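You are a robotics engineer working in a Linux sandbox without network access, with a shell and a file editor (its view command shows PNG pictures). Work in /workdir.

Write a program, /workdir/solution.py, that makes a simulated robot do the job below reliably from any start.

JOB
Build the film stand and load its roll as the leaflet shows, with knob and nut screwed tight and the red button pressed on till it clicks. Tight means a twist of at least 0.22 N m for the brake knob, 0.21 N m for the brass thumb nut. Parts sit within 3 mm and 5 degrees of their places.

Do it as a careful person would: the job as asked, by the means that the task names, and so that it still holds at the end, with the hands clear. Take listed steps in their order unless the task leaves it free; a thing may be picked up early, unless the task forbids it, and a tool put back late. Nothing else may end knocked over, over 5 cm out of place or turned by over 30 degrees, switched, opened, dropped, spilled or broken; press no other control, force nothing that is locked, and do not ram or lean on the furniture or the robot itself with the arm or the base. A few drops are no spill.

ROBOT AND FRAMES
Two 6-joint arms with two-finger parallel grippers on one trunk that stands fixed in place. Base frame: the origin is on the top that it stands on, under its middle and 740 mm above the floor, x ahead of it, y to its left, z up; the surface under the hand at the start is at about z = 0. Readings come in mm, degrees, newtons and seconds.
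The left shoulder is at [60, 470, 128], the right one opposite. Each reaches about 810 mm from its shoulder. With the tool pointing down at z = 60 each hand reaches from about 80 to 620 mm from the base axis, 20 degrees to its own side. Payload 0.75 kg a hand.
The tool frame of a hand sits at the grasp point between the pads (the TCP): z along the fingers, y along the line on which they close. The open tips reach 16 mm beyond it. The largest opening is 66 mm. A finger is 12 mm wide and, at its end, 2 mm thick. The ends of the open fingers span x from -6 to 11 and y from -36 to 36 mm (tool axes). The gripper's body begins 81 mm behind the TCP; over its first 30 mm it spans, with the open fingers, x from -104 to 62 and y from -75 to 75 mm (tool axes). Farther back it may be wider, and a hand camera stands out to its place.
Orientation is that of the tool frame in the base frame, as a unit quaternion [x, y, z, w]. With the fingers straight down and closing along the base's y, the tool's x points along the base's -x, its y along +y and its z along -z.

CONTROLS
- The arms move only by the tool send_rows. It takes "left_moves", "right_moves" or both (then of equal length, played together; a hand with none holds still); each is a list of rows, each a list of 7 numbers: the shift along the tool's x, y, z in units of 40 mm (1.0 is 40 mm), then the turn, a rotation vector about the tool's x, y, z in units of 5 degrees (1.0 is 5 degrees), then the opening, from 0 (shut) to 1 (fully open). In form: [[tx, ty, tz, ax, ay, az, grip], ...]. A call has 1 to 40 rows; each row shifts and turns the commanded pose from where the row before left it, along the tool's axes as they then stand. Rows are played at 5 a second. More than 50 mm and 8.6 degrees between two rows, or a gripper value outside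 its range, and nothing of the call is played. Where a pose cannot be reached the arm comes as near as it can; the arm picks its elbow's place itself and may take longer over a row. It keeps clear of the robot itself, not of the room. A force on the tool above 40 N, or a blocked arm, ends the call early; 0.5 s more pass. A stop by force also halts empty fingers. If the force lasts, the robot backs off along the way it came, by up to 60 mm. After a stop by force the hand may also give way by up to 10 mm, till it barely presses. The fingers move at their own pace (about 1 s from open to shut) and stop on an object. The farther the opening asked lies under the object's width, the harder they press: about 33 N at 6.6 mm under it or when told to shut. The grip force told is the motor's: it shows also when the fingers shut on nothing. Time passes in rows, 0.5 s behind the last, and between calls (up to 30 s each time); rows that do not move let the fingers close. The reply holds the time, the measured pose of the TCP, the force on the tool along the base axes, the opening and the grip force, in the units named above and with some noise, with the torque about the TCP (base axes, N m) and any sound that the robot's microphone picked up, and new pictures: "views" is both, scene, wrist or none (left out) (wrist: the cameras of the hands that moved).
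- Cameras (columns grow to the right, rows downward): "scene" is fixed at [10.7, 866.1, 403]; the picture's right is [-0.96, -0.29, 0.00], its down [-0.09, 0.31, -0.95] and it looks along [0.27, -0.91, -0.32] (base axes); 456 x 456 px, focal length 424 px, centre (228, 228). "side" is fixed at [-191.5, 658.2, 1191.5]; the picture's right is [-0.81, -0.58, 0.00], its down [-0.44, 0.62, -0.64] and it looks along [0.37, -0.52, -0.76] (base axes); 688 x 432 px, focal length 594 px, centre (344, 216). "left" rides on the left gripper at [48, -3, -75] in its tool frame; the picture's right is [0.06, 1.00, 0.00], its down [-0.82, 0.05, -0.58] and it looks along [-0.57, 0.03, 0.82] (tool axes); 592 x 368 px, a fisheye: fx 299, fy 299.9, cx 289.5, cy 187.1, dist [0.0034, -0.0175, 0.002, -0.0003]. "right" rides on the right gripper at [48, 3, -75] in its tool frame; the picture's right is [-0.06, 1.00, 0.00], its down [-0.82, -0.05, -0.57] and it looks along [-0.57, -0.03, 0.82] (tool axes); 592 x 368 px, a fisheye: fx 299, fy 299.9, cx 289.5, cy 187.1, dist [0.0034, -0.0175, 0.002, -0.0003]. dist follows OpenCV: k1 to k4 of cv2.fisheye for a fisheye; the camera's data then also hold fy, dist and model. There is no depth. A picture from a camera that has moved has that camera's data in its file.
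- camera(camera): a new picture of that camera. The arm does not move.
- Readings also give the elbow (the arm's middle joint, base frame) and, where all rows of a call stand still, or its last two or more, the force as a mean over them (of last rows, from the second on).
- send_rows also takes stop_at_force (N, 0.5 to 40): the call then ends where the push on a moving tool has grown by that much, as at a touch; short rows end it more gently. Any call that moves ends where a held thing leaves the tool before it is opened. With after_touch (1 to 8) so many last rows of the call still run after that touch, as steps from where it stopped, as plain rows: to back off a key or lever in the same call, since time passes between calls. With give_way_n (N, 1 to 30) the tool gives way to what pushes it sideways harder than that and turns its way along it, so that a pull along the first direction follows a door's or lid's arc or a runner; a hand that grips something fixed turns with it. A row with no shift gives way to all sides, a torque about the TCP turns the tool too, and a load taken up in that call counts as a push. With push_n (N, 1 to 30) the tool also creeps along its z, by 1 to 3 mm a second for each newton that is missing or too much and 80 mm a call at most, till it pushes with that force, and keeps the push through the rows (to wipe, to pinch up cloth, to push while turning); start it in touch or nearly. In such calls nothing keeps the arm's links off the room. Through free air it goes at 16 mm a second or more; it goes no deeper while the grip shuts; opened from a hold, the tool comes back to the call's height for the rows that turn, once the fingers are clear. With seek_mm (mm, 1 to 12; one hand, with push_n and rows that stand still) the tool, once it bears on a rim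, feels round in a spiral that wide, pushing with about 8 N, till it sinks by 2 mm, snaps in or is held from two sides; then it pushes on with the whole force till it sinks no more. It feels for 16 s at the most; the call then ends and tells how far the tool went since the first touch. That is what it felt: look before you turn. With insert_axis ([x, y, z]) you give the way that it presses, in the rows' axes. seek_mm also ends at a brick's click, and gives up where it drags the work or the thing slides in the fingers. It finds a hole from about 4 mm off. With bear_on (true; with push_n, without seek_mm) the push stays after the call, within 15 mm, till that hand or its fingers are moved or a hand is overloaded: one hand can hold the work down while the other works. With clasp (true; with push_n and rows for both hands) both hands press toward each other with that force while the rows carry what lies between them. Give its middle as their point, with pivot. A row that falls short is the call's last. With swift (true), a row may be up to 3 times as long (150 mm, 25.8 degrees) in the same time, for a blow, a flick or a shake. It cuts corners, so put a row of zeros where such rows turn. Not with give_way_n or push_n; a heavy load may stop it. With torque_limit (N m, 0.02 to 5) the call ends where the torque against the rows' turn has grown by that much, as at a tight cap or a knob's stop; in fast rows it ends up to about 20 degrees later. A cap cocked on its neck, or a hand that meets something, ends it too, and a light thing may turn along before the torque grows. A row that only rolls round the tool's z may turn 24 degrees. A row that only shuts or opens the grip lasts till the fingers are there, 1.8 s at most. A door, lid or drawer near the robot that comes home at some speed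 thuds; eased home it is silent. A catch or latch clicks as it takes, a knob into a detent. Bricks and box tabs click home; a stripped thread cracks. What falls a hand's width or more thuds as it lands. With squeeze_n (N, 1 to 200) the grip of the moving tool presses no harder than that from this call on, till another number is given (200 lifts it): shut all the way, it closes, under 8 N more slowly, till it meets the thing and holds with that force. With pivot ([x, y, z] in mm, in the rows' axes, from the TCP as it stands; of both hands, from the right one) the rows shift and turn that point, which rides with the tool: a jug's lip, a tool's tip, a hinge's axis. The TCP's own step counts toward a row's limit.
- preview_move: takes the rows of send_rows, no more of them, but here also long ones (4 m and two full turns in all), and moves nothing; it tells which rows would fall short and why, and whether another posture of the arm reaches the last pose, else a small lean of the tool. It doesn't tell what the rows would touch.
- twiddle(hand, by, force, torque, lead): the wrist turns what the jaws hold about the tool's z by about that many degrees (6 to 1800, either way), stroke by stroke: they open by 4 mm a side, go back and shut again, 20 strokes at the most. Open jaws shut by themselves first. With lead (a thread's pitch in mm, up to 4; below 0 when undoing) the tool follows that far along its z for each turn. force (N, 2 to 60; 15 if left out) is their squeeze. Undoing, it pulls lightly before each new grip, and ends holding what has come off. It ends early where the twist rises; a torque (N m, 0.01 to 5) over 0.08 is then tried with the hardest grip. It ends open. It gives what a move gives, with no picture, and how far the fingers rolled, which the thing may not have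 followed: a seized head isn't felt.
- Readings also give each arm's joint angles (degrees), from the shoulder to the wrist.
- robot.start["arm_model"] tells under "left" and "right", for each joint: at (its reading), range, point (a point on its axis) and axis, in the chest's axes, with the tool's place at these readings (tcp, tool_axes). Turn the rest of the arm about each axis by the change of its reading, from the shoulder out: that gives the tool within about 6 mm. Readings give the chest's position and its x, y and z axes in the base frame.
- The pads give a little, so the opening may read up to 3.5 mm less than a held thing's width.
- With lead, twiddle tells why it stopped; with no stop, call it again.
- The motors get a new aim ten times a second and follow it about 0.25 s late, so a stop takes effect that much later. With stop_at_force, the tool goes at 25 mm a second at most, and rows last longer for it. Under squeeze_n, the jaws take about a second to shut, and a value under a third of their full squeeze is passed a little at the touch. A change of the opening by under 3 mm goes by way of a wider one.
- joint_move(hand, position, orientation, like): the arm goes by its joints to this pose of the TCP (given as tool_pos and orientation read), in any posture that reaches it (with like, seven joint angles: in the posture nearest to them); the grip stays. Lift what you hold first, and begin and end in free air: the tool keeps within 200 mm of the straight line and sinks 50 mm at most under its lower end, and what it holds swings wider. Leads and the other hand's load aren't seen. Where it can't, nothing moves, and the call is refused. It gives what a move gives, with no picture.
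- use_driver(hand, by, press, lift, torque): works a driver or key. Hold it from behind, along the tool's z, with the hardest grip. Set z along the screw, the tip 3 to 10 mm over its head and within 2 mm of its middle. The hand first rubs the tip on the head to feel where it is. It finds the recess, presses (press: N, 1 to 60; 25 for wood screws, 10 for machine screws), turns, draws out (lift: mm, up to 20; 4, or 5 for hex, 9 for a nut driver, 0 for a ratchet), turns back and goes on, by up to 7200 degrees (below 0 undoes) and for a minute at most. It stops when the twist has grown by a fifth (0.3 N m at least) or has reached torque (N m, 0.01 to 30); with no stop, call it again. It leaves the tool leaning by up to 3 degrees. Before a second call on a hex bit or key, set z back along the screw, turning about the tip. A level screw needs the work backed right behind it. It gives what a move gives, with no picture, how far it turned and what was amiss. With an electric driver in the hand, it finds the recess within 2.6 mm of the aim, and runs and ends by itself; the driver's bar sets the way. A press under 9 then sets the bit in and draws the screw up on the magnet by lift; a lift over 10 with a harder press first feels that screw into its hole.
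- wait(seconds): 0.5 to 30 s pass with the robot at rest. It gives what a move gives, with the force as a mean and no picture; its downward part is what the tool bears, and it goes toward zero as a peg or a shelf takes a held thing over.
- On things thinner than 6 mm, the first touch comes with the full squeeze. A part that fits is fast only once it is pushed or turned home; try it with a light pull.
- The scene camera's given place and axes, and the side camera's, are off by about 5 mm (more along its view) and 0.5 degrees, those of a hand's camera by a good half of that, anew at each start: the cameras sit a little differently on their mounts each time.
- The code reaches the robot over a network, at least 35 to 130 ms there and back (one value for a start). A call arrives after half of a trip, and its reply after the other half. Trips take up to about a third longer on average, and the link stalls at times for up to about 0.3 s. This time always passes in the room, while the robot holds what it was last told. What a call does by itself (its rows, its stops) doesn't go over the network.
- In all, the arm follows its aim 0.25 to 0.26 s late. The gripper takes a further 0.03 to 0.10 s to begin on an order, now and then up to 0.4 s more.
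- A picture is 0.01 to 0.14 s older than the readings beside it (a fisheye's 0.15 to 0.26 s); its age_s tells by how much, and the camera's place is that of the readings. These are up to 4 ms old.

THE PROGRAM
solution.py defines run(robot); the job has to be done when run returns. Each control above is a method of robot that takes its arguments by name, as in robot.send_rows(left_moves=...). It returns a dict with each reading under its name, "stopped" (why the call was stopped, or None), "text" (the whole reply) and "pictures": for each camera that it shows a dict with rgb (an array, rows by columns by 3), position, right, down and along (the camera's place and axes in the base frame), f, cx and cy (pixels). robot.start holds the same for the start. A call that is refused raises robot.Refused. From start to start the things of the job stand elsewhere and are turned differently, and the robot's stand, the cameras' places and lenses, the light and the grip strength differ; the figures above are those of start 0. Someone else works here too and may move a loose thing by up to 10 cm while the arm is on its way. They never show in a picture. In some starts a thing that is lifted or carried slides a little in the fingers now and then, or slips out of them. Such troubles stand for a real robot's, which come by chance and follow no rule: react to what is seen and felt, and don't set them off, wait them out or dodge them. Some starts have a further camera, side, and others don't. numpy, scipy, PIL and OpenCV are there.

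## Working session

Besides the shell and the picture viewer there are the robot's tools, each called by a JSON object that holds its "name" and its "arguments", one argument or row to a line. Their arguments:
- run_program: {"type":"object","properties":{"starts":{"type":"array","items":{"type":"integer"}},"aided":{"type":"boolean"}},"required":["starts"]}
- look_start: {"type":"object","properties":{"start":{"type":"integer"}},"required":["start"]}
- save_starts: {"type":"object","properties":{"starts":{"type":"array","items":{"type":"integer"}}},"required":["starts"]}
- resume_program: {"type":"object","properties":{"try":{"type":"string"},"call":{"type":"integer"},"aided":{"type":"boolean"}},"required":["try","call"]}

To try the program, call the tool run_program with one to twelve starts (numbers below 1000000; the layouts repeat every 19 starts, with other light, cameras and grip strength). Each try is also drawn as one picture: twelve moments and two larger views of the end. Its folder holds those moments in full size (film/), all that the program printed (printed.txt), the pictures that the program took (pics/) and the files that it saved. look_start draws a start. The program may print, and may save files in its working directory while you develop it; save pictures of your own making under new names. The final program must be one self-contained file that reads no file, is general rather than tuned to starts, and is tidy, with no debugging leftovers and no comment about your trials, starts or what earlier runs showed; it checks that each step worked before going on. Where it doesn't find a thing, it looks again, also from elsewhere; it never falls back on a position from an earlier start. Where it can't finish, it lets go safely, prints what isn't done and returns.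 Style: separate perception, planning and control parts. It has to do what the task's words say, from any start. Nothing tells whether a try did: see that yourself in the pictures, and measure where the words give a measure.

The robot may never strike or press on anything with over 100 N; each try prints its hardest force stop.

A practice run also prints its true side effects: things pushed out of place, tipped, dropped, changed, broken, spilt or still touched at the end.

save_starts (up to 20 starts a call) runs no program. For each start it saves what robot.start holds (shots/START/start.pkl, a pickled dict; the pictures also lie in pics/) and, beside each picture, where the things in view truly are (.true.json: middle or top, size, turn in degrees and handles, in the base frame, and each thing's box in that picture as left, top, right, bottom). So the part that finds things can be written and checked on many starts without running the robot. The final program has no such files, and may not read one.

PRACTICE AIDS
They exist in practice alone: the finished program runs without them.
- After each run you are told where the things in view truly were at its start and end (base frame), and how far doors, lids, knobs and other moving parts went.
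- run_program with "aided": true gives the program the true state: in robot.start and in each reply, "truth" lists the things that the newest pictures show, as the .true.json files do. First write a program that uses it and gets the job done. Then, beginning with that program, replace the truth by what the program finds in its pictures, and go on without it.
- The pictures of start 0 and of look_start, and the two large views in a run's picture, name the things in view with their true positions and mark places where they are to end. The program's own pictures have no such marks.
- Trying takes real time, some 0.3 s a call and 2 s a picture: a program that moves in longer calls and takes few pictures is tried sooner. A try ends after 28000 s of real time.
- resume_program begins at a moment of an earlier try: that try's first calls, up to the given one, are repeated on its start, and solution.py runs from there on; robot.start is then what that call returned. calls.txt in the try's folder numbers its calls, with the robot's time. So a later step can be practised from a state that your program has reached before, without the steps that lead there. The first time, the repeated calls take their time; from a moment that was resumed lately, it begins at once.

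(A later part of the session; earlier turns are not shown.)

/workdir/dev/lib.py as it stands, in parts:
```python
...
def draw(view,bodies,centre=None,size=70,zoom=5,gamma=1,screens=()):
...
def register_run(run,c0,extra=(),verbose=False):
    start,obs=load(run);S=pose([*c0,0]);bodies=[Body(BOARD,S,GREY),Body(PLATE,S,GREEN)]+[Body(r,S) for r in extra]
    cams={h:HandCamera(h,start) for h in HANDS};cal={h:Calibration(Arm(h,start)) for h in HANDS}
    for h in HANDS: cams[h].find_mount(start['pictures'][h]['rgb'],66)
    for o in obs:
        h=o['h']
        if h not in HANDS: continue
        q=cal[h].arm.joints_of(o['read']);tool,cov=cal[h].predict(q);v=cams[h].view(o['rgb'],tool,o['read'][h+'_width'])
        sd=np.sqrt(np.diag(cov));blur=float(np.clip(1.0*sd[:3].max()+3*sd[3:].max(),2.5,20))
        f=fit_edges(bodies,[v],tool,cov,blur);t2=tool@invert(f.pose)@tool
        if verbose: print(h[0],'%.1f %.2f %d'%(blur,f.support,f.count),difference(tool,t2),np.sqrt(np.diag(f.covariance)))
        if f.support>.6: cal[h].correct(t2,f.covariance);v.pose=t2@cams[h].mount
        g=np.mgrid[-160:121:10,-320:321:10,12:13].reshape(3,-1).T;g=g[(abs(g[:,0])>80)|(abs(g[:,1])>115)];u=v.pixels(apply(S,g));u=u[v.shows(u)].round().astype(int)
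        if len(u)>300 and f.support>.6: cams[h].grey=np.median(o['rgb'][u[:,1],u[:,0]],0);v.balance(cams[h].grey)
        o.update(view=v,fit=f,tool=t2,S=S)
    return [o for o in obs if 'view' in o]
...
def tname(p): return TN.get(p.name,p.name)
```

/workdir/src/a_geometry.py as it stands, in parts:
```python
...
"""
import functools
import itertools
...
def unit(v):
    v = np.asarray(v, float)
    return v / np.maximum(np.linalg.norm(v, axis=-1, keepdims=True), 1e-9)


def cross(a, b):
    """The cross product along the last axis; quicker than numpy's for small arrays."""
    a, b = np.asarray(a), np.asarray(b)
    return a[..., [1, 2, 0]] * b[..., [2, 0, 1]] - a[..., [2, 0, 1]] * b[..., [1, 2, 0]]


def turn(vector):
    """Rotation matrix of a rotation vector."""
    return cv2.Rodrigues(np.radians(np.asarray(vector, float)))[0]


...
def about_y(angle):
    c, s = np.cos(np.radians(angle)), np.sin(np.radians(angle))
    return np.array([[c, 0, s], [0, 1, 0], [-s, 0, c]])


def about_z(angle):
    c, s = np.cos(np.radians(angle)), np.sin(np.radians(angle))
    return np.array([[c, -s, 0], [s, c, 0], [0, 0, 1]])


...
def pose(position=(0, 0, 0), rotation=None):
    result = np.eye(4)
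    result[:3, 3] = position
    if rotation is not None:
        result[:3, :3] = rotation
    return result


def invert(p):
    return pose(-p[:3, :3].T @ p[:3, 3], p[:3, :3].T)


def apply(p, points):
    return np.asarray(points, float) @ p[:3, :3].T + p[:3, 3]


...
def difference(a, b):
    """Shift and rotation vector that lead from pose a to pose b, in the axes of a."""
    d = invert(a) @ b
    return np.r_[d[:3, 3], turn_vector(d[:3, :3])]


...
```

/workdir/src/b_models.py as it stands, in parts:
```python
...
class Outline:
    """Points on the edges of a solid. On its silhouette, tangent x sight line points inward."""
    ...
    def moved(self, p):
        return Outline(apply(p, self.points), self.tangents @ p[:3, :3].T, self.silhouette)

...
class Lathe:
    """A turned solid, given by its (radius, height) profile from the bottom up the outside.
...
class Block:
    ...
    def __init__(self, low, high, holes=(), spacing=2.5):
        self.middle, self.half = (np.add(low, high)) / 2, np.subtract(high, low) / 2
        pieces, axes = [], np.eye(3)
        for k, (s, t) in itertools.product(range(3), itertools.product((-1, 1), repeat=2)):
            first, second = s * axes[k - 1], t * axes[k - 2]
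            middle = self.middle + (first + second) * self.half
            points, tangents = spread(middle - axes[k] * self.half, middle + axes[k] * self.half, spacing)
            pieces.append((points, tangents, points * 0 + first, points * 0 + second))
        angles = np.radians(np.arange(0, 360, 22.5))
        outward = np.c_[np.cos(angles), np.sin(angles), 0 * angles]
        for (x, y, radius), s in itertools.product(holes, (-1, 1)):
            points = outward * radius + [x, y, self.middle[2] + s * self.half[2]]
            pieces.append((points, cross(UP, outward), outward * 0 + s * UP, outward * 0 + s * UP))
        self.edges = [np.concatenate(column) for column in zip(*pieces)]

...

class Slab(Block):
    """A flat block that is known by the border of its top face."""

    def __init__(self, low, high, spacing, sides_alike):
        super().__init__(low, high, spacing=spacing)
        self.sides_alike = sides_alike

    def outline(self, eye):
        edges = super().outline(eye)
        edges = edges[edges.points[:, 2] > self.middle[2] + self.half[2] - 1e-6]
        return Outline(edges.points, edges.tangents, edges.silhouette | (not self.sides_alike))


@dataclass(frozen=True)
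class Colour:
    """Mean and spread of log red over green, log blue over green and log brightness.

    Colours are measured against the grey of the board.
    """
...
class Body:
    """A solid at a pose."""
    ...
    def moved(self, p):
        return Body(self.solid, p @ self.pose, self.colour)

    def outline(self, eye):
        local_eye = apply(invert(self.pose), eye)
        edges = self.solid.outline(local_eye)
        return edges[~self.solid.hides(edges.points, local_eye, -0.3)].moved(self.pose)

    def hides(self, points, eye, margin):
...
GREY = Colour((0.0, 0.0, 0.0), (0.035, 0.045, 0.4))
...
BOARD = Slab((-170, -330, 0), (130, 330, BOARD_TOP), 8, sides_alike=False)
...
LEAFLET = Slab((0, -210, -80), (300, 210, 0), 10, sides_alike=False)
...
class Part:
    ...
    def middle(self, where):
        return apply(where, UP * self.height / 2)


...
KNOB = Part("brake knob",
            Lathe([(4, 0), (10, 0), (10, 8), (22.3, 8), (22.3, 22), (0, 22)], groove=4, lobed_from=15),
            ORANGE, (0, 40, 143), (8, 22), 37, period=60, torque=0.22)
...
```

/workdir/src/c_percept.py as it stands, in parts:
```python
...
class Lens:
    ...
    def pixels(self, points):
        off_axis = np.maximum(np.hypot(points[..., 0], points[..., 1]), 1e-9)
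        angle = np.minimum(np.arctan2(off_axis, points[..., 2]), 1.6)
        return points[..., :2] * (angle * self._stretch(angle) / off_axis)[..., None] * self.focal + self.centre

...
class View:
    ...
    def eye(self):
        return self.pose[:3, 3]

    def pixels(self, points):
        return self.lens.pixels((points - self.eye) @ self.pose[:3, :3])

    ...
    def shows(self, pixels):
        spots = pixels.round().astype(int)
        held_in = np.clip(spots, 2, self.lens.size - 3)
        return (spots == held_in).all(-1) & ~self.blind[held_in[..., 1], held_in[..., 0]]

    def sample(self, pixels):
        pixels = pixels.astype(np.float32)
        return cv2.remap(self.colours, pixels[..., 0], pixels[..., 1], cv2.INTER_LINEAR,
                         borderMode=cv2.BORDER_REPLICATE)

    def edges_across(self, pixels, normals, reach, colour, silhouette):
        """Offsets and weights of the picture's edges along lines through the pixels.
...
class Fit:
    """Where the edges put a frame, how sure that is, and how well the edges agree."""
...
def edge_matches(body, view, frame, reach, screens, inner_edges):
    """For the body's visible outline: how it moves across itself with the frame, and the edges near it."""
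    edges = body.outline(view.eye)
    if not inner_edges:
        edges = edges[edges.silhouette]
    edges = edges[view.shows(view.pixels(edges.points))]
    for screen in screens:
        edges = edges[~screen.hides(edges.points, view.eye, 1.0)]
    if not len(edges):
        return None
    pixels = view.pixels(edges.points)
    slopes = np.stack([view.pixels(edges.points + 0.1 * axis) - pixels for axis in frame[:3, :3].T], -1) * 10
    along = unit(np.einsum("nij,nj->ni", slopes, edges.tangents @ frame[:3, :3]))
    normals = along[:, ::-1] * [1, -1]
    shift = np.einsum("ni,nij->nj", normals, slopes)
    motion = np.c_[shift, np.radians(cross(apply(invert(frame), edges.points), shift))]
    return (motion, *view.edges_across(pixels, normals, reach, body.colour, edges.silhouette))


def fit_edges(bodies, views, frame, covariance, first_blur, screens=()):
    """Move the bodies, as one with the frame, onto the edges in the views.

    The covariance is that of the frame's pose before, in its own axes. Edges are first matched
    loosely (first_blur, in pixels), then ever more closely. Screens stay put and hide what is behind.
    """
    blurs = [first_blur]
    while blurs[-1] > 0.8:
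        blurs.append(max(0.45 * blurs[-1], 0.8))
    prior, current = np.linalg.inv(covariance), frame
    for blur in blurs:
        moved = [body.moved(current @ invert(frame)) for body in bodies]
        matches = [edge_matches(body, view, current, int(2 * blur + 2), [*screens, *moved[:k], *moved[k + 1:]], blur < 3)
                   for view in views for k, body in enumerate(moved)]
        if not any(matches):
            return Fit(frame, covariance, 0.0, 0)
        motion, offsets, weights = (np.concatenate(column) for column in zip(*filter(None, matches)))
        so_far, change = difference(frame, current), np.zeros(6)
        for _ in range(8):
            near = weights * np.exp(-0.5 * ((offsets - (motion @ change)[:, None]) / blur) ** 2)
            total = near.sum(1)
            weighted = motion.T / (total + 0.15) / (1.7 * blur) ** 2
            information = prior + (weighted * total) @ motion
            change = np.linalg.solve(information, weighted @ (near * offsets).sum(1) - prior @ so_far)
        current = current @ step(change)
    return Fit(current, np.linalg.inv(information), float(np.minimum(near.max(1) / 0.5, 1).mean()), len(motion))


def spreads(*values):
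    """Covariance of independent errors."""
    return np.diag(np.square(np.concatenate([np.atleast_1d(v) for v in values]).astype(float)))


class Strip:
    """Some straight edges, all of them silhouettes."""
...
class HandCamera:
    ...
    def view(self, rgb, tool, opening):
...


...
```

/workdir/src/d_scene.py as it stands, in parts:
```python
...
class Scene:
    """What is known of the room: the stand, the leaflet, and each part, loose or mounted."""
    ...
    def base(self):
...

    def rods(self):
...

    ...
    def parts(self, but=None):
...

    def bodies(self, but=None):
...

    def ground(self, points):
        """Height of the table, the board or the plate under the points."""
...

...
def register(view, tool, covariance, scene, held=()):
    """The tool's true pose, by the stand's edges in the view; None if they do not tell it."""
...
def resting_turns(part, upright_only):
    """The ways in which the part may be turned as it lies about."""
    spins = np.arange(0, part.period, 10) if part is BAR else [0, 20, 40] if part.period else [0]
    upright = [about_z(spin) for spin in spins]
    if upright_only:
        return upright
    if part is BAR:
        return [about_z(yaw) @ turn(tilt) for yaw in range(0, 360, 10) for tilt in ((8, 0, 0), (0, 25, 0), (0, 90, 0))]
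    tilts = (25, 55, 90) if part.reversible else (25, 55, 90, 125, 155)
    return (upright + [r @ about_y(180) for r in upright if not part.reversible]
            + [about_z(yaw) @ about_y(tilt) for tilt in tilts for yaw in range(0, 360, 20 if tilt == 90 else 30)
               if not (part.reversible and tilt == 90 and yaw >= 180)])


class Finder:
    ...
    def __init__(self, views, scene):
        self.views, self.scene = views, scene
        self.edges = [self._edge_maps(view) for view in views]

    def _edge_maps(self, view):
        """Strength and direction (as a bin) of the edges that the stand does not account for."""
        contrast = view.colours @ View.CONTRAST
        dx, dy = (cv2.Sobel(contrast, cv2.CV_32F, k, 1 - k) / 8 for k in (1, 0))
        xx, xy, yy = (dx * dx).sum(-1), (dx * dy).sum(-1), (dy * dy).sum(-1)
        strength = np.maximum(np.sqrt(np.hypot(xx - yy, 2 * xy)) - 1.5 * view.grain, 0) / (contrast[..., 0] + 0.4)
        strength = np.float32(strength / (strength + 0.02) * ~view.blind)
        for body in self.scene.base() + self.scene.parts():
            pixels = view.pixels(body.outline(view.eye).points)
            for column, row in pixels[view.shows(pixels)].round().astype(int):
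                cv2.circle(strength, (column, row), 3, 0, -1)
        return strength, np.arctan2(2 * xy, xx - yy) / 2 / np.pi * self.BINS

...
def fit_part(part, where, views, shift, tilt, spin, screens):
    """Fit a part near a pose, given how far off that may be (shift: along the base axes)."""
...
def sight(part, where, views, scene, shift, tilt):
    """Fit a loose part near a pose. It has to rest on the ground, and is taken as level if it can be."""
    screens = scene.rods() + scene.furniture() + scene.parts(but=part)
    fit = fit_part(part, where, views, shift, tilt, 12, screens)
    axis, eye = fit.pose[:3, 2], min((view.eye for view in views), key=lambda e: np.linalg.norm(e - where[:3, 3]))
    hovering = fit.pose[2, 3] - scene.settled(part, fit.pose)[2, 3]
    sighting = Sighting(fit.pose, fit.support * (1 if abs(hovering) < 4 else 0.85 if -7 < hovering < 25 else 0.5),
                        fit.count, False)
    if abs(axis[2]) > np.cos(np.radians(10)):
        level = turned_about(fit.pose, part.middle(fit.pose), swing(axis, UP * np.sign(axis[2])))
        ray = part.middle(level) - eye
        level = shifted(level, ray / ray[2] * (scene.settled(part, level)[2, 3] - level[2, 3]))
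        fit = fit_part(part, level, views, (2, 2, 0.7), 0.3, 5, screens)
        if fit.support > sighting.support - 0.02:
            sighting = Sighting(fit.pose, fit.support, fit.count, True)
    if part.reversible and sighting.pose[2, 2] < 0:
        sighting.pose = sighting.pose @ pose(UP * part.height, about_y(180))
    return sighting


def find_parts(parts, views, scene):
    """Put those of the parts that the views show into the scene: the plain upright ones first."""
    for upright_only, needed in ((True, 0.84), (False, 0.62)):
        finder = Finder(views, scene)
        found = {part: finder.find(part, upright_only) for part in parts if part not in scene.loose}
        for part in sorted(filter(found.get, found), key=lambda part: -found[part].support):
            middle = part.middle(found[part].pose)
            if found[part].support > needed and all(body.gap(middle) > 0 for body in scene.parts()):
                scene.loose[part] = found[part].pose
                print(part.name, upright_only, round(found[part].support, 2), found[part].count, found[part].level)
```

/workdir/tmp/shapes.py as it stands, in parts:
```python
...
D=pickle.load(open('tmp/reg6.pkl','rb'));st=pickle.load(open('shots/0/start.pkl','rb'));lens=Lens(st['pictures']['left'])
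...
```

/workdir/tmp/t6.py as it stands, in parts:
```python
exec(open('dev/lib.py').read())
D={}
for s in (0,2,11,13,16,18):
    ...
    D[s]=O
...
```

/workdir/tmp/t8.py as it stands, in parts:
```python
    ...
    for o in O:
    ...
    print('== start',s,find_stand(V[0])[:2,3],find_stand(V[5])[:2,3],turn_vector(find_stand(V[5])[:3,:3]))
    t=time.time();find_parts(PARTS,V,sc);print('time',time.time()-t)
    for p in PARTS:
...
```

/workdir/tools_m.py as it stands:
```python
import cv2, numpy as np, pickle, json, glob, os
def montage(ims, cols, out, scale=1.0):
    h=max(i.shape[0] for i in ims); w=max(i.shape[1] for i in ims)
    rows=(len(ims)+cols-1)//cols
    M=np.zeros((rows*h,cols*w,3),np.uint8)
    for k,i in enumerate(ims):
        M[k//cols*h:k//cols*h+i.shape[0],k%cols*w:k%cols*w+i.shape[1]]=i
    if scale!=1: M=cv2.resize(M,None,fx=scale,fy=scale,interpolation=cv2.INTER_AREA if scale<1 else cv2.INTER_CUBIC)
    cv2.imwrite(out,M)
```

```bash
cd /workdir && python3 - <<'E'
s=open('src/b_models.py').read()
s=s.replace('''        return edges[~self.solid.hides(edges.points, local_eye, -0.3)].moved(self.pose)
''','''        edges = edges[~self.solid.hides(edges.points, local_eye, -0.3)]
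        backed = self.solid.hides(edges.points, 2 * edges.points - local_eye, -0.3)
        return Outline(edges.points, edges.tangents, edges.silhouette & ~backed).moved(self.pose)
''')
s=s.replace('''        return Outline(edges.points, edges.tangents, edges.silhouette | (not self.sides_alike))
''','''        return Outline(edges.points, edges.tangents, edges.silhouette | (not self.sides_alike))

    def hides(self, points, eye, margin):
        return super().hides(points, eye, margin) & (margin > 0)
''')
open('src/b_models.py','w').write(s)
s=open('src/c_percept.py').read()
s=s.replace("    return (motion, *view.edges_across(","    return (motion, edges.silhouette, *view.edges_across(")
s=s.replace("        motion, offsets, weights = (np","        motion, silhouette, offsets, weights = (np")
s=s.replace('''    return Fit(current, np.linalg.inv(information), float(np.minimum(near.max(1) / 0.5, 1).mean()), len(motion))
''','''    support = np.average(np.minimum(near.max(1) / 0.5, 1), weights=np.where(silhouette, 1, 0.35))
    return Fit(current, np.linalg.inv(information), float(support), len(motion))
''')
s=s.replace('''    blurs = [first_blur]
    while blurs[-1] > 0.8:
        blurs.append(max(0.45 * blurs[-1], 0.8))''','''    blurs, last_blur = [first_blur], 0.8 if len(views) == 1 else 1.3
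    while blurs[-1] > last_blur:
        blurs.append(max(0.45 * blurs[-1], last_blur))''')
open('src/c_percept.py','w').write(s)
s=open('src/d_scene.py').read()
s=s.replace("((True, 0.84), (False, 0.62))","((True, 0.76), (False, 0.62))")
s=s.replace("for yaw in range(0, 360, 10) for tilt in ((8, 0, 0), (0, 25, 0), (0, 90, 0))]","for yaw in range(0, 180, 10) for tilt in (0, 30, -30, 90)]").replace("about_z(yaw) @ turn(tilt)","about_z(yaw) @ about_y(tilt)")
open('src/d_scene.py','w').write(s)
E
(python3 tmp/t8.py 0 13 2 > tmp/o1 & python3 tmp/t8.py 11 16 18 > tmp/o2; wait); cat tmp/o1 tmp/o2 | cut -c1-150
```

```text
== start 0 [404.   0.] [404.   0.] [0. 0. 0.]
red button True 0.99 268 True
guide roller True 0.98 301 True
brake disc True 0.97 439 True
brass thumb nut True 0.95 502 True
film roll True 0.92 1435 True
brake knob True 0.9 490 False
collar True 0.87 194 True
lower core plug True 0.82 1315 True
bridge bar True 0.82 879 True
upper core plug False 0.9 451 False
time 15.929941654205322
    brake disc [ 0.04 -0.5   1.54] tilt 0 0
    collar [-0.    0.33  0.33] tilt 0 0
    lower core plug [ 0.43  0.16 -0.52] tilt 0 0
    film roll [ 0.39 -0.03  0.42] tilt 0 0
    upper core plug [ 0.44  0.02 -0.43] tilt 51 51
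    guide roller [-0.34  0.41  0.14] tilt 0 0
    bridge bar [0.16 0.73 1.72] tilt 0 0
    brake knob [ 0.04  1.21 -1.09] tilt 12 11
    brass thumb nut [0.22 0.04 0.31] tilt 0 0
    red button [ 0.26  0.57 -0.66] tilt 0 0
== start 13 [404.   0.] [404.   0.] [0. 0. 0.]
film roll True 0.96 442 True
red button True 0.95 256 True
brass thumb nut True 0.95 493 True
upper core plug True 0.95 161 True
brake disc True 0.93 362 True
lower core plug True 0.88 1095 True
collar True 0.8 167 True
guide roller False 0.95 555 False
bridge bar False 0.75 673 False
brake knob False 0.68 323 False
time 31.325170278549194
    brake disc [0.41 1.23 1.31] tilt 0 0
    collar [0.65 1.16 0.08] tilt 0 0
    lower core plug [-0.24 -0.45  0.02] tilt 0 0
    film roll [-0.03  0.69  0.26] tilt 0 0
    upper core plug [-0.08 -1.09 -0.52] tilt 0 0
    guide roller [0.93 0.12 1.02] tilt 90 90
    bridge bar [-0.53 -0.7   2.2 ] tilt 3 0
    brake knob [ 0.   -1.92  2.55] tilt 88 90
    brass thumb nut [ 0.55  0.14 -0.03] tilt 0 0
    red button [-0.03  0.27 -0.28] tilt 0 0
== start 2 [356. -48.] [356. -52.] [0. 0. 0.]
red button True 0.99 105 False
brake disc True 0.97 369 False
guide roller True 0.95 602 True
upper core plug True 0.87 291 False
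brake knob True 0.86 400 True
lower core plug True 0.84 721 True
film roll True 0.81 1207 True
bridge bar True 0.81 438 True
brass thumb nut True 0.79 291 False
collar False 0.75 250 False
time 17.288952589035034
    brake disc [-0.29  0.18 -0.17] tilt 18 19
    collar [-0.64  1.32  0.77] tilt 6 0
    lower core plug [-0.02  0.35 -0.26] tilt 0 0
    film roll [0.   0.66 0.33] tilt 0 0
    upper core plug [ 0.36 -1.29 -3.27] tilt 51 51
    guide roller [0.37 0.42 0.01] tilt 0 0
    bridge bar [0.19 0.01 0.03] tilt 0 0
    brake knob [-0.23 -0.02  0.61] tilt 0 0
    brass thumb nut [-0.02  0.76  0.61] tilt 1 0
    red button [-0.56  0.96 -1.02] tilt 10 0
== start 11 [304.   0.] [304.   0.] [0. 0. 0.]
guide roller True 0.99 703 True
brake disc True 0.97 294 True
brass thumb nut True 0.97 464 True
red button True 0.97 141 False
upper core plug True 0.96 222 True
brake knob True 0.94 105 True
collar True 0.84 452 True
lower core plug True 0.78 330 True
bridge bar False 0.74 762 False
time 39.14873790740967
    brake disc [ 0.13 -1.74  1.62] tilt 0 0
    collar [ 0.32 -0.3   0.21] tilt 0 0
    lower core plug [-0.16 -1.5  -0.19] tilt 0 0
    film roll MISSING {'name': 'bundling film roll', 'centre': [283.0, -403.0, 28.0], 'size': [58.0, 58.0, 80.0], 'yaw': -8.0, 'tilt': 90, 'foot_top_z
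    upper core plug [ 0.06 -0.61 -0.17] tilt 0 0
    guide roller [-0.06 -1.37  1.06] tilt 0 0
    bridge bar [-0.37 -1.59  1.47] tilt 14 16
    brake knob [-0.26  0.64 -0.14] tilt 0 0
    brass thumb nut [ 0.17 -0.32  0.49] tilt 0 0
    red button [-0.2  -1.54  1.52] tilt 3 0
== start 16 [352.   0.] [356.   0.] [0. 0. 0.]
red button True 0.98 145 True
upper core plug True 0.98 320 True
brass thumb nut True 0.96 371 True
brake disc True 0.96 347 True
collar True 0.96 150 False
guide roller True 0.95 807 True
brake knob True 0.95 260 False
film roll True 0.91 1727 True
bridge bar True 0.82 449 False
lower core plug False 0.76 876 True
time 21.09446120262146
    brake disc [-0.43 -1.73  1.6 ] tilt 0 0
    collar [-0.29 -0.87  0.07] tilt 5 0
    lower core plug [ 0.05 -1.81  1.24] tilt 0 0
    film roll [ 0.08 -0.13  0.95] tilt 0 0
    upper core plug [ 0.2  -0.38 -0.76] tilt 0 0
    guide roller [-0.38 -0.87  1.5 ] tilt 0 0
    bridge bar [ 262.49 -129.27  -11.27] tilt 10 0
    brake knob [0.17 0.28 1.97] tilt 5 0
    brass thumb nut [ 0.17 -0.13  0.11] tilt 0 0
    red button [-0.21  0.35 -0.48] tilt 0 0
== start 18 [404.   0.] [404.   0.] [0. 0. 0.]
red button True 0.99 158 False
brass thumb nut True 0.96 248 False
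upper core plug True 0.95 228 False
collar True 0.88 348 False
guide roller True 0.87 742 True
lower core plug True 0.86 1112 True
film roll True 0.83 1540 True
brake disc False 0.99 99 False
bridge bar False 0.75 834 True
time 29.289132595062256
    brake disc [-0.04  1.16 -0.52] tilt 24 26
    collar [ 0.09 -0.91  4.75] tilt 4 0
    lower core plug [ 0.42 -0.35 -0.27] tilt 0 0
    film roll [ 0.41 -0.2   0.95] tilt 0 0
    upper core plug [ 0.1  -0.9  -1.71] tilt 26 27
    guide roller [0.39 0.03 0.76] tilt 0 0
    bridge bar [-0.1  -1.3   2.59] tilt 0 0
    brake knob MISSING {'name': 'brake knob', 'centre': [372.0, 349.0, 18.0], 'size': [42.0, 36.0, 22.0], 'yaw': -52.0, 'tilt': 90, 'foot_top_z': [-9.
    brass thumb nut [ 0.48 -0.14  3.23] tilt 4 0
    red button [-0.11 -1.65  2.56] tilt 4 0
```

```bash
cd /workdir && cat > tmp/t10.py <<'E'
__name__='x';exec(open('tmp/shapes.py').read())
VV=[]
for s,O in D.items():
    sc=Scene(O[0]['S']);T={}
    for o in O:
        if o['part']: continue
        v=o['view'];bodies=[Body(PLATE,sc.stand,GREEN)]+sc.rods();n=0
        for t in o['truth']:
            for p in PARTS:
                if tname(p)==t['name'] and not t['tilt'] and p is not KNOB:
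                    c=np.array(t['centre']);c[2]=sc.ground(c)+p.height/2 if abs(sc.ground(c)+p.height/2-c[2])<1.1 else c[2];bodies.append(p.at(pose(c,about_z(t['yaw']+90))@invert(p.to_middle)));n+=1
        f=fit_edges(bodies,[v],o['tool'],spreads([4]*3,[1]*3),4);d=difference(f.pose,o['tool']);sd=np.sqrt(np.diag(f.covariance))
        if n>=3 and sd[:3].max()<2.0: v.pose=o['tool']@invert(f.pose)@v.pose;v.pose=invert(sc.stand)@v.pose;VV.append(v);print(s,o['h'][0],n,d,sd[:3])
for name,a,b in (('near',(-170,330,12),(-170,-330,12)),('far',(130,-330,12),(130,330,12)),('left',(130,330,12),(-170,330,12)),('right',(-170,-330,12),(130,-330,12))):
  for sg in (1,-1):
    f=fit_edges([Body(Strip([(a,b)[::sg]]),np.eye(4),GREY)],VV,pose(np.add(a,b)/2),spreads([3,3,3],[.01]*3),3);print(name,f.pose[:3,3],round(f.support,2),f.count)
E
python3 tmp/t10.py
```

```text
0 l 8 [ 1.04  1.68  0.9   0.18 -0.14  0.11] [0.24 0.25 0.19]
0 l 8 [-1.12  1.16 -0.3   0.12  0.2   0.19] [0.5  0.56 0.69]
0 l 8 [-0.86  1.22  1.63  0.22 -0.02  0.11] [0.42 0.68 0.52]
0 l 8 [-0.15 -0.13  0.37  0.01 -0.03  0.06] [0.31 0.39 0.33]
0 l 8 [-0.52  0.39 -1.33  0.21  0.36  0.15] [1.88 1.77 0.87]
0 r 8 [ 2.69 -0.55  1.3   0.09 -0.39 -0.13] [0.26 0.22 0.19]
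0 r 8 [ 0.84 -1.27  0.41 -0.05 -0.14 -0.28] [0.41 0.56 0.75]
0 r 8 [-0.05 -1.23  2.22 -0.12 -0.2  -0.14] [0.66 0.54 0.6 ]
0 r 8 [ 1.21 -0.2   0.96 -0.05 -0.29 -0.06] [0.31 0.28 0.27]
0 r 8 [ 0.25 -0.94  1.   -0.28 -0.06 -0.05] [0.68 0.53 0.41]
2 l 7 [ 0.01 -0.87 -0.04 -0.18  0.05 -0.17] [0.63 0.46 0.54]
2 l 7 [-0.78 -1.3  -1.04 -0.23  0.22 -0.07] [0.71 1.04 0.59]
2 l 7 [ 1.24 -1.04 -0.91 -0.25 -0.26 -0.05] [0.94 0.55 0.7 ]
2 r 7 [ 0.96 -0.97  0.45 -0.11 -0.14 -0.09] [0.36 0.26 0.25]
2 r 7 [-0.05 -2.6   1.56 -0.09 -0.08 -0.14] [0.55 0.6  0.67]
2 r 7 [ 0.48  0.46  0.49  0.1  -0.14  0.03] [0.61 0.28 0.32]
2 r 7 [ 0.29  0.72 -0.18  0.15 -0.03  0.06] [0.36 0.31 0.3 ]
11 l 7 [ 2.54  0.87  0.65 -0.02 -0.27  0.07] [0.35 0.32 0.43]
11 l 7 [ 1.81  2.66  3.38  0.01 -0.51  0.06] [0.51 0.34 0.42]
11 l 7 [ 0.04  1.26  1.25  0.16 -0.2   0.17] [0.51 0.57 0.45]
11 l 7 [ 0.14  1.18 -0.47  0.01  0.07 -0.03] [0.49 0.44 0.71]
11 r 7 [ 1.52  0.23  0.81 -0.03 -0.39 -0.03] [0.56 0.34 0.34]
11 r 7 [-0.21  1.38  0.16  0.2   0.04  0.07] [0.57 0.47 0.56]
11 r 7 [ 0.76  0.64  0.2   0.08 -0.13  0.08] [0.42 0.5  0.45]
11 r 7 [ 0.01  0.47 -0.37  0.15  0.11  0.09] [1.02 0.9  1.16]
13 l 8 [ 0.42  2.68 -0.08  0.29  0.08  0.18] [0.38 0.3  0.31]
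13 l 8 [-0.3   1.87 -0.12  0.15  0.09  0.32] [0.61 0.71 1.  ]
13 l 8 [-1.07  1.59  0.7   0.18  0.06  0.15] [1.08 0.62 0.88]
13 l 8 [ 0.38  0.09 -0.36 -0.05 -0.11  0.04] [0.41 0.41 0.58]
13 r 8 [ 1.9  -0.98  0.91 -0.06 -0.26 -0.06] [0.54 0.32 0.38]
13 r 8 [-0.17 -2.34  5.36 -0.17 -0.46  0.03] [0.28 0.45 0.46]
13 r 8 [ 1.39 -1.72  2.67 -0.24 -0.42 -0.03] [0.52 0.38 0.49]
13 r 8 [ 2.04 -0.29  0.35 -0.09 -0.37  0.12] [0.46 0.53 0.56]
16 l 9 [ 2.08  1.3   1.44  0.03 -0.32  0.09] [0.3  0.27 0.37]
16 l 9 [-0.03  1.19  2.13 -0.23 -0.2  -0.05] [0.47 0.54 0.59]
16 l 9 [ 0.57  0.21  1.16  0.05 -0.22  0.05] [0.66 0.65 0.58]
16 l 9 [ 0.89  0.52  0.86  0.11 -0.21  0.01] [0.5  0.68 0.41]
16 r 9 [-0.74 -0.17  0.49 -0.09  0.1   0.06] [0.31 0.2  0.18]
16 r 9 [-1.26  1.15 -0.45  0.13  0.25  0.06] [0.36 0.41 0.43]
16 r 9 [-0.8   0.04  0.54 -0.01  0.1  -0.02] [0.56 0.33 0.3 ]
16 r 9 [-0.12 -0.03  0.5  -0.05  0.08  0.01] [0.37 0.39 0.25]
16 r 9 [ 0.26 -0.79  2.02 -0.15 -0.14  0.18] [0.61 0.43 0.47]
18 l 7 [ 2.84 -1.05  1.76 -0.33 -0.43  0.04] [0.37 0.27 0.22]
18 l 7 [ 1.25  2.7   7.15  0.07 -0.99  0.04] [0.51 0.58 0.87]
18 l 7 [ 1.13  1.54  3.55  0.05 -0.44  0.1 ] [0.91 0.65 0.86]
18 l 7 [ 2.51  0.36  1.21  0.13 -0.55 -0.04] [0.36 0.48 0.33]
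18 r 7 [ 0.43  0.92  0.78  0.13 -0.11  0.06] [0.24 0.32 0.29]
18 r 7 [ 0.86  0.65  3.42 -0.08 -0.51  0.04] [0.51 0.7  0.95]
18 r 7 [ 0.59  0.73  1.97  0.14 -0.23  0.13] [0.75 0.4  0.56]
18 r 7 [ 1.21  0.22  0.75 -0.03 -0.25  0.05] [0.41 0.35 0.47]
18 r 7 [ 1.2  -0.22  0.67  0.04 -0.18  0.14] [0.49 0.87 0.72]
near [-169.72    0.     11.7 ] 0.89 6347
near [-169.73    0.     11.63] 0.19 6350
far [129.88   0.    11.85] 0.89 10506
far [129.65   0.    12.47] 0.19 10500
left [-20.   330.06  11.89] 0.83 2441
left [-20.   330.    12.09] 0.18 2440
right [ -20.   -330.01   11.72] 0.87 2428
right [ -20.   -330.05   11.64] 0.18 2428
```

```bash
cd /workdir && sed -i '/^for name,a,b in/,$d; s/;print(s,o\[.h.\]\[0\],n,d,sd\[:3\])//; s/bodies=\[Body(PLATE,sc.stand,GREEN)\]+sc.rods()/bodies=[Body(BOARD,sc.stand,GREY)]+sc.rods()/' tmp/t10.py && cat >> tmp/t10.py <<'E'
from collections import defaultdict
R=defaultdict(list)
for v in VV:
  for nm,L,col in (('plate',PLATE,GREEN),('board',BOARD,GREY)):
    C=L.middle+L.half*[[1,1,1],[-1,1,1],[-1,-1,1],[1,-1,1],[1,1,1]]
    for a,b in zip(C,C[1:]):
        out=unit(cross(b-a,UP));g=(v.eye-a)@out/(v.eye[2]-a[2])
        m=edge_matches(Body(Strip([(a,b)]),np.eye(4),None),v,np.eye(4),4,[],True)
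        if m is None or len(m[0])<15: continue
        mo,_,off,w=m;j=(w*np.exp(-.5*(off/2.)**2)).argmax(1);ar=np.arange(len(j));o=off[ar,j][w[ar,j]>.2];sg=np.sign(mo[:,:3]@out).mean()
        if len(o)>10: R[nm,int(np.digitize(g,[-.3,0,.1,.2,.4]))].append((np.median(o)*sg,np.median(w[ar,j])))
for k in sorted(R): a=np.array(R[k]);print(k,len(a),'outward px',np.percentile(a[:,0],[10,50,90]),'w',np.median(a[:,1]).round(2))
E
python3 tmp/t10.py
```

```text
('board', 0) 112 outward px [-0.27 -0.06  0.14] w 0.88
('board', 1) 26 outward px [-0.22 -0.14  0.01] w 0.88
('board', 2) 1 outward px [-0.11 -0.11 -0.11] w 0.88
('board', 3) 3 outward px [-0.14 -0.13 -0.09] w 0.88
('board', 4) 6 outward px [-0.45 -0.    0.07] w 0.89
('plate', 0) 60 outward px [-0.37 -0.17  0.08] w 0.88
('plate', 1) 23 outward px [-0.28 -0.08  0.07] w 0.84
('plate', 2) 5 outward px [-0.09  0.55  0.69] w 0.83
('plate', 3) 19 outward px [-0.51  0.43  1.55] w 0.84
('plate', 4) 23 outward px [-0.3  -0.06  1.61] w 0.88
('plate', 5) 21 outward px [-0.17  0.3   0.82] w 0.91
```

```bash
cd /workdir && python3 - <<'E'
s=open('src/b_models.py').read()
a=s.index("class Slab(");b=s.index("@dataclass(frozen=True)\nclass Colour")
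s=s[:a]+'''class Slab(Block):
    """A flat block that is known by the border of its top; where its sides look like the top, by the far border."""

    def __init__(self, low, high, spacing, sides_alike):
        super().__init__(low, high, spacing=spacing)
        self.sides_alike = sides_alike

    def outline(self, eye):
        edges = super().outline(eye)
        on_top = edges.points[:, 2] > self.middle[2] + self.half[2] - 1e-6
        edges = edges[on_top & (edges.silhouette | (not self.sides_alike))]
        return Outline(edges.points, edges.tangents, np.ones(len(edges), bool))

    def hides(self, points, eye, margin):
        return super().hides(points, eye, margin) & (margin > 0)


'''+s[b:]
open('src/b_models.py','w').write(s)
s=open('dev/lib.py').read()
s=s.replace("f=fit_edges(bodies,[v],tool,cov,blur);t2=tool@invert(f.pose)@tool","f=register(v,tool,cov,Scene(S)) or Fit(tool,cov,0,0);t2=f.pose").replace("if f.support>.6: cal","if f.support>.5: cal")
open('dev/lib.py','w').write(s)
s=open('tmp/t10.py').read()
s=s[:s.index('from collections')].replace("VV.append(v)","VV.append(d);print(s,o['h'][0],d) if abs(d[:3]).max()>2 else 0").replace("bodies=[Body(BOARD,sc.stand,GREY)]","bodies=sc.base()")+"print(np.mean(VV,0),np.std(VV,0))\n"
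open('tmp/t11.py','w').write(s)
E
python3 tmp/t6.py > /dev/null; python3 tmp/t11.py
```

```text
[-0.07 -0.22  0.28 -0.04 -0.01  0.01] [0.59 0.56 0.62 0.1  0.11 0.05]
```

```bash
cd /workdir && cat > tmp/t12.py <<'E'
__name__='x';exec(open('tmp/shapes.py').read())
ims=[]
for s,p in ((13,KNOB),(18,KNOB),(0,UPPER_PLUG),(2,UPPER_PLUG)):
    O=D[s];sc=Scene(O[0]['S']);t=[t for o in O for t in o['truth'] if t['name']==tname(p)][0];c=np.array(t['centre'])
    V=sorted([o['view'] for o in O if o['view'].shows(o['view'].pixels(c))],key=lambda v:np.linalg.norm(v.eye-c))[:4]
    best=max((fit_part(p,pose(c,about_z(y)@about_y(t['tilt'])@about_z(sp))@invert(p.to_middle),V,2,10,12,[]) for y in range(0,360,20) for sp in ((0,30) if p.period else (0,))),key=lambda f:f.support)
    print(s,p.name,best.support,p.middle(best.pose)-c,best.pose[:3,2],best.pose[:3,0],t['yaw'])
    row=[]
    for v in V:
        size=int(75*300/np.linalg.norm(v.eye-c));row.append(cv2.resize(draw(v,[p.at(best.pose)],c,size=size,zoom=400//size+1,gamma=.7),(400,400),interpolation=cv2.INTER_AREA))
    ims+=(row+[row[0]*0]*4)[:4]
montage(ims,4,'tmp/a.png')
E
python3 tmp/t12.py;(python3 tmp/t8.py 0 13 2 > tmp/o1 & python3 tmp/t8.py 11 16 18 > tmp/o2; wait); cat tmp/o1 tmp/o2 | grep -E '^( |=|time)' | awk '/MISS|time|==/{print substr($0,1,120);next} {s=$0; gsub(/[][]/," ",s); n=split(s,a," "); e=a[n-5]^2+a[n-4]^2+a[n-3]^2; if(e>2.5|| (a[n-1]-a[n])^2>4) print}'
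```

```text
13 brake knob 0.7368588810226864 [0.07 0.03 0.63] [-0.98 -0.21 -0.01] [ 0.11 -0.51 -0.86] -78.0
18 brake knob 0.7798684206010026 [ 1.34  0.24 -0.13] [0.78 0.63 0.02] [ 0.32 -0.37 -0.87] -52.0
0 upper core plug 0.9350005107097922 [-0.05 -0.02 -0.42] [ 0.07 -0.78  0.63] [ 0.53 -0.5  -0.68] 176.0
2 upper core plug 0.9157066440566576 [ 0.27  0.08 -0.11] [-0.37 -0.68  0.63] [-0.12 -0.64 -0.76] 86.0
== start 0 [404.   0.] [400.   0.] [0. 0. 0.]
time 13.61744213104248
    brake knob [ 0.02  1.31 -1.2 ] tilt 12 11
== start 13 [404.   0.] [404.   0.] [0. 0. 0.]
time 14.598453998565674
    brake knob [-0.05 -1.47  2.1 ] tilt 88 90
== start 2 [356. -48.] [356. -52.] [0. 0. 0.]
time 10.250641345977783
    upper core plug [ 0.76 -0.46 -1.81] tilt 51 51
    brake knob [-0.77 -0.94  1.  ] tilt 5 0
    red button [-0.63  0.87 -0.64] tilt 10 0
== start 11 [304.   0.] [304.   0.] [0. 0. 0.]
time 34.00413632392883
    film roll MISSING {'name': 'bundling film roll', 'centre': [283.0, -403.0, 28.0], 'size': [58.0, 58.0, 80.0], 'yaw':
    upper core plug [-0.27 -0.5   1.61] tilt 5 0
    red button [-0.19 -0.23  0.28] tilt 4 0
== start 16 [352.   0.] [356.   0.] [0. 0. 0.]
time 20.235934019088745
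    collar [-0.33 -0.79 -0.02] tilt 5 0
    bridge bar [ 264.38 -128.48  -11.34] tilt 0 0
    brake knob [-0.18  0.61  1.28] tilt 3 0
== start 18 [404.   0.] [404.   0.] [0. 0. 0.]
time 13.585907459259033
    brake disc [ 0.33  2.97 -6.04] tilt 23 26
    collar [-0.36  0.33  1.91] tilt 2 0
    brake knob [ 1.04 -1.81  5.16] tilt 57 90
```

View /workdir/tmp/a.png

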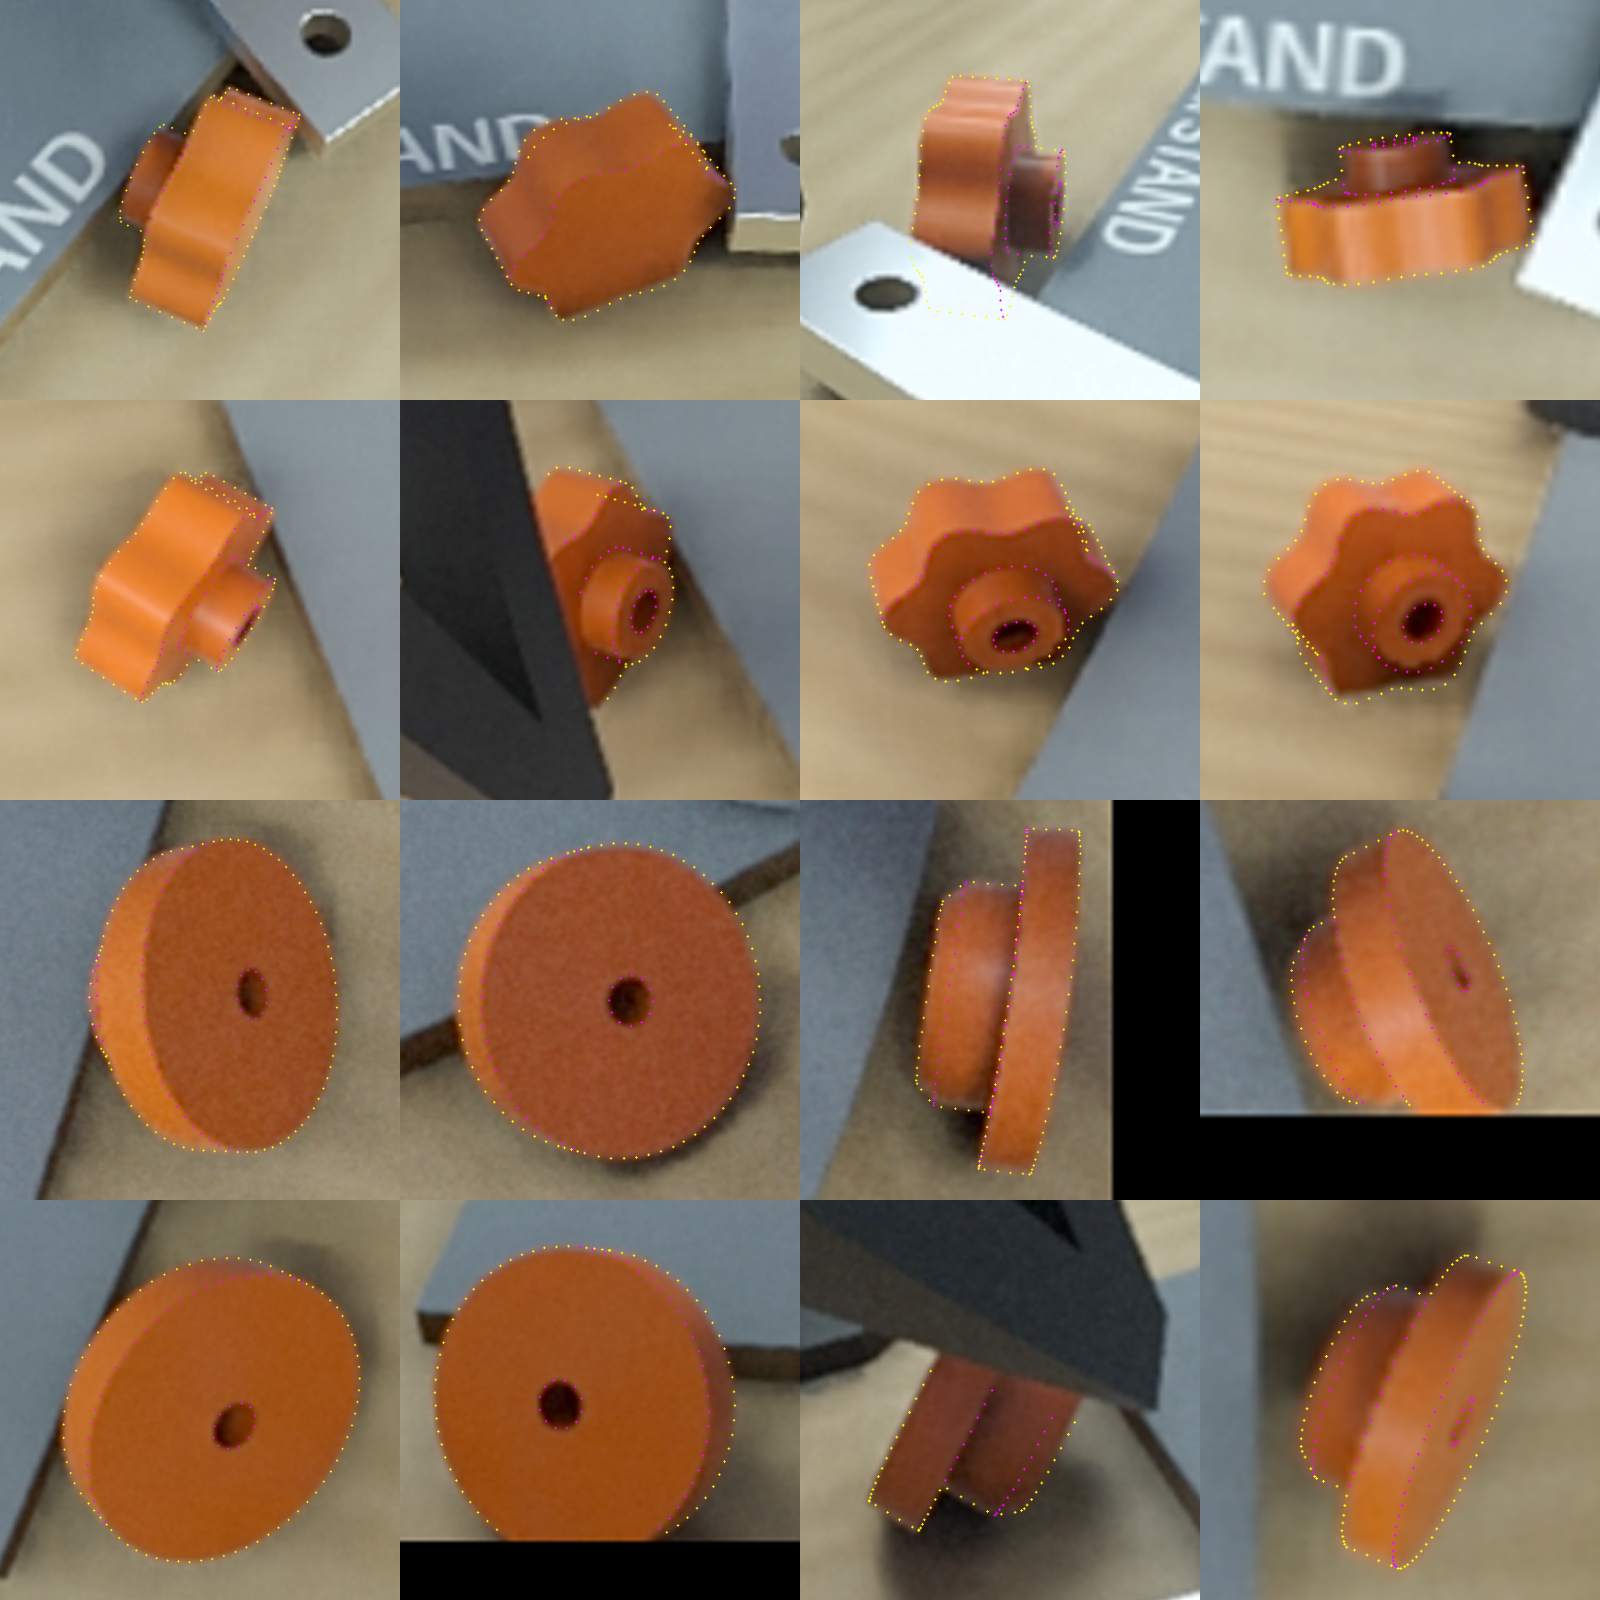

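```bash
cd /workdir && python3 - <<'E'
s=open('src/b_models.py').read()
s=s.replace("Lathe([(4, 0), (10, 0), (10, 8), (22.3, 8)","Lathe([(4.2, 0), (9, 0), (9, 8), (22.3, 8)")
open('src/b_models.py','w').write(s)
s=open('src/c_percept.py').read()
s=s.replace('''    def sample(self, pixels):''','''    def without(self, bodies):
        """The view with the silhouettes of known bodies blanked out."""
        mask = np.uint8(self.blind)
        for body in bodies:
            edges = body.outline(self.eye)
            edges = edges[edges.silhouette & self.shows(self.pixels(edges.points))]
            ends = [self.pixels(edges.points + k * body.solid.spacing / 2 * edges.tangents) for k in (-1, 1)]
            cv2.polylines(mask, list(np.stack(ends, 1).round().astype(np.int32)), False, 1, 4)
        view = copy.copy(self)
        view.blind = mask > 0
        return view

    def sample(self, pixels):''')
open('src/c_percept.py','w').write(s)
s=open('src/a_geometry.py').read().replace("import functools","import copy\nimport functools");open('src/a_geometry.py','w').write(s)
s=open('src/b_models.py').read()
s=s.replace("        pieces, axes = [], np.eye(3)\n","        self.spacing, pieces, axes = spacing, [], np.eye(3)\n")
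open('src/b_models.py','w').write(s)
s=open('src/d_scene.py').read()
s=s.replace('''        self.views, self.scene = views, scene
        self.edges = [self._edge_maps(view) for view in views]
''','''        known = [*scene.base(), Body(LEAFLET, scene.leaflet), *scene.parts()]
        self.views, self.scene = [view.without(known) for view in views], scene
        self.edges = [self._edge_maps(view) for view in self.views]
''')
a=s.index("        for body in self.scene.base() + self.scene.parts():");b=s.index("        return strength, np.arctan2")
s=s[:a]+s[b:]
s=s.replace("of the edges that the stand does not account for.","of the picture's edges.")
s=s.replace("[about_z(yaw) @ about_y(tilt) for tilt in tilts for yaw in range(0, 360, 20 if tilt == 90 else 30)\n               if not","[about_z(yaw) @ about_y(tilt) @ about_z(part.period / 2) for tilt in tilts\n               for yaw in range(0, 360, 20 if tilt == 90 else 30) if not")
s=s.replace("np.cos(np.radians(10)):","np.cos(np.radians(15)):")
s=s.replace("        if fit.support > sighting.support - 0.02:","        over_an_edge = np.ptp(scene.ground(apply(fit.pose, part.skin))) > 0\n        if fit.support > sighting.support - (0.02 if over_an_edge else 0.1):")
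open('src/d_scene.py','w').write(s)
E
cat > tmp/f.sh <<'E'
grep -E '^( |=|time)' | awk '/MISS|time|==/{print substr($0,1,120);next} {s=$0; gsub(/[][]/," ",s); n=split(s,a," "); e=a[n-5]^2+a[n-4]^2+a[n-3]^2; if(e>2.5|| (a[n-1]-a[n])^2>4) print}'
E
sed -i "s/    t=time.time();find_parts/    sc.leaflet=fit_edges([Body(LEAFLET,sc.leaflet,WHITE)],V,sc.leaflet,spreads([6,20,3],[1,1,2]),20).pose;t=time.time();find_parts/" tmp/t8.py
(python3 tmp/t8.py 0 13 2 > tmp/o1 & python3 tmp/t8.py 11 16 18 > tmp/o2; wait); cat tmp/o1 tmp/o2 | sh tmp/f.sh; grep -h bar tmp/o1 tmp/o2 | grep -v '^ '
```

```text
== start 0 [404.   0.] [400.   0.] [0. 0. 0.]
time 15.312644243240356
    brake knob [-0.01  1.23 -1.18] tilt 12 11
== start 13 [404.   0.] [404.   0.] [0. 0. 0.]
time 16.56681537628174
== start 2 [356. -48.] [356. -52.] [0. 0. 0.]
time 10.929025888442993
    upper core plug [ 0.57 -0.39 -1.6 ] tilt 51 51
== start 11 [304.   0.] [304.   0.] [0. 0. 0.]
time 21.891106605529785
    film roll MISSING {'name': 'bundling film roll', 'centre': [283.0, -403.0, 28.0], 'size': [58.0, 58.0, 80.0], 'yaw':
    upper core plug [-0.6  -0.61  1.87] tilt 6 0
== start 16 [352.   0.] [356.   0.] [0. 0. 0.]
time 20.53959369659424
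== start 18 [404.   0.] [404.   0.] [0. 0. 0.]
time 18.950509309768677
    brake disc [ 0.31  2.85 -5.66] tilt 23 26
    upper core plug [-0.61  0.55  1.41] tilt 28 27
    brass thumb nut [0.07 0.55 0.92] tilt 3 0
bridge bar True 0.83 897 True
bridge bar True 0.77 604 True
bridge bar True 0.81 434 True
bridge bar True 0.77 633 False
bridge bar True 0.83 264 True
bridge bar True 0.77 764 True
```

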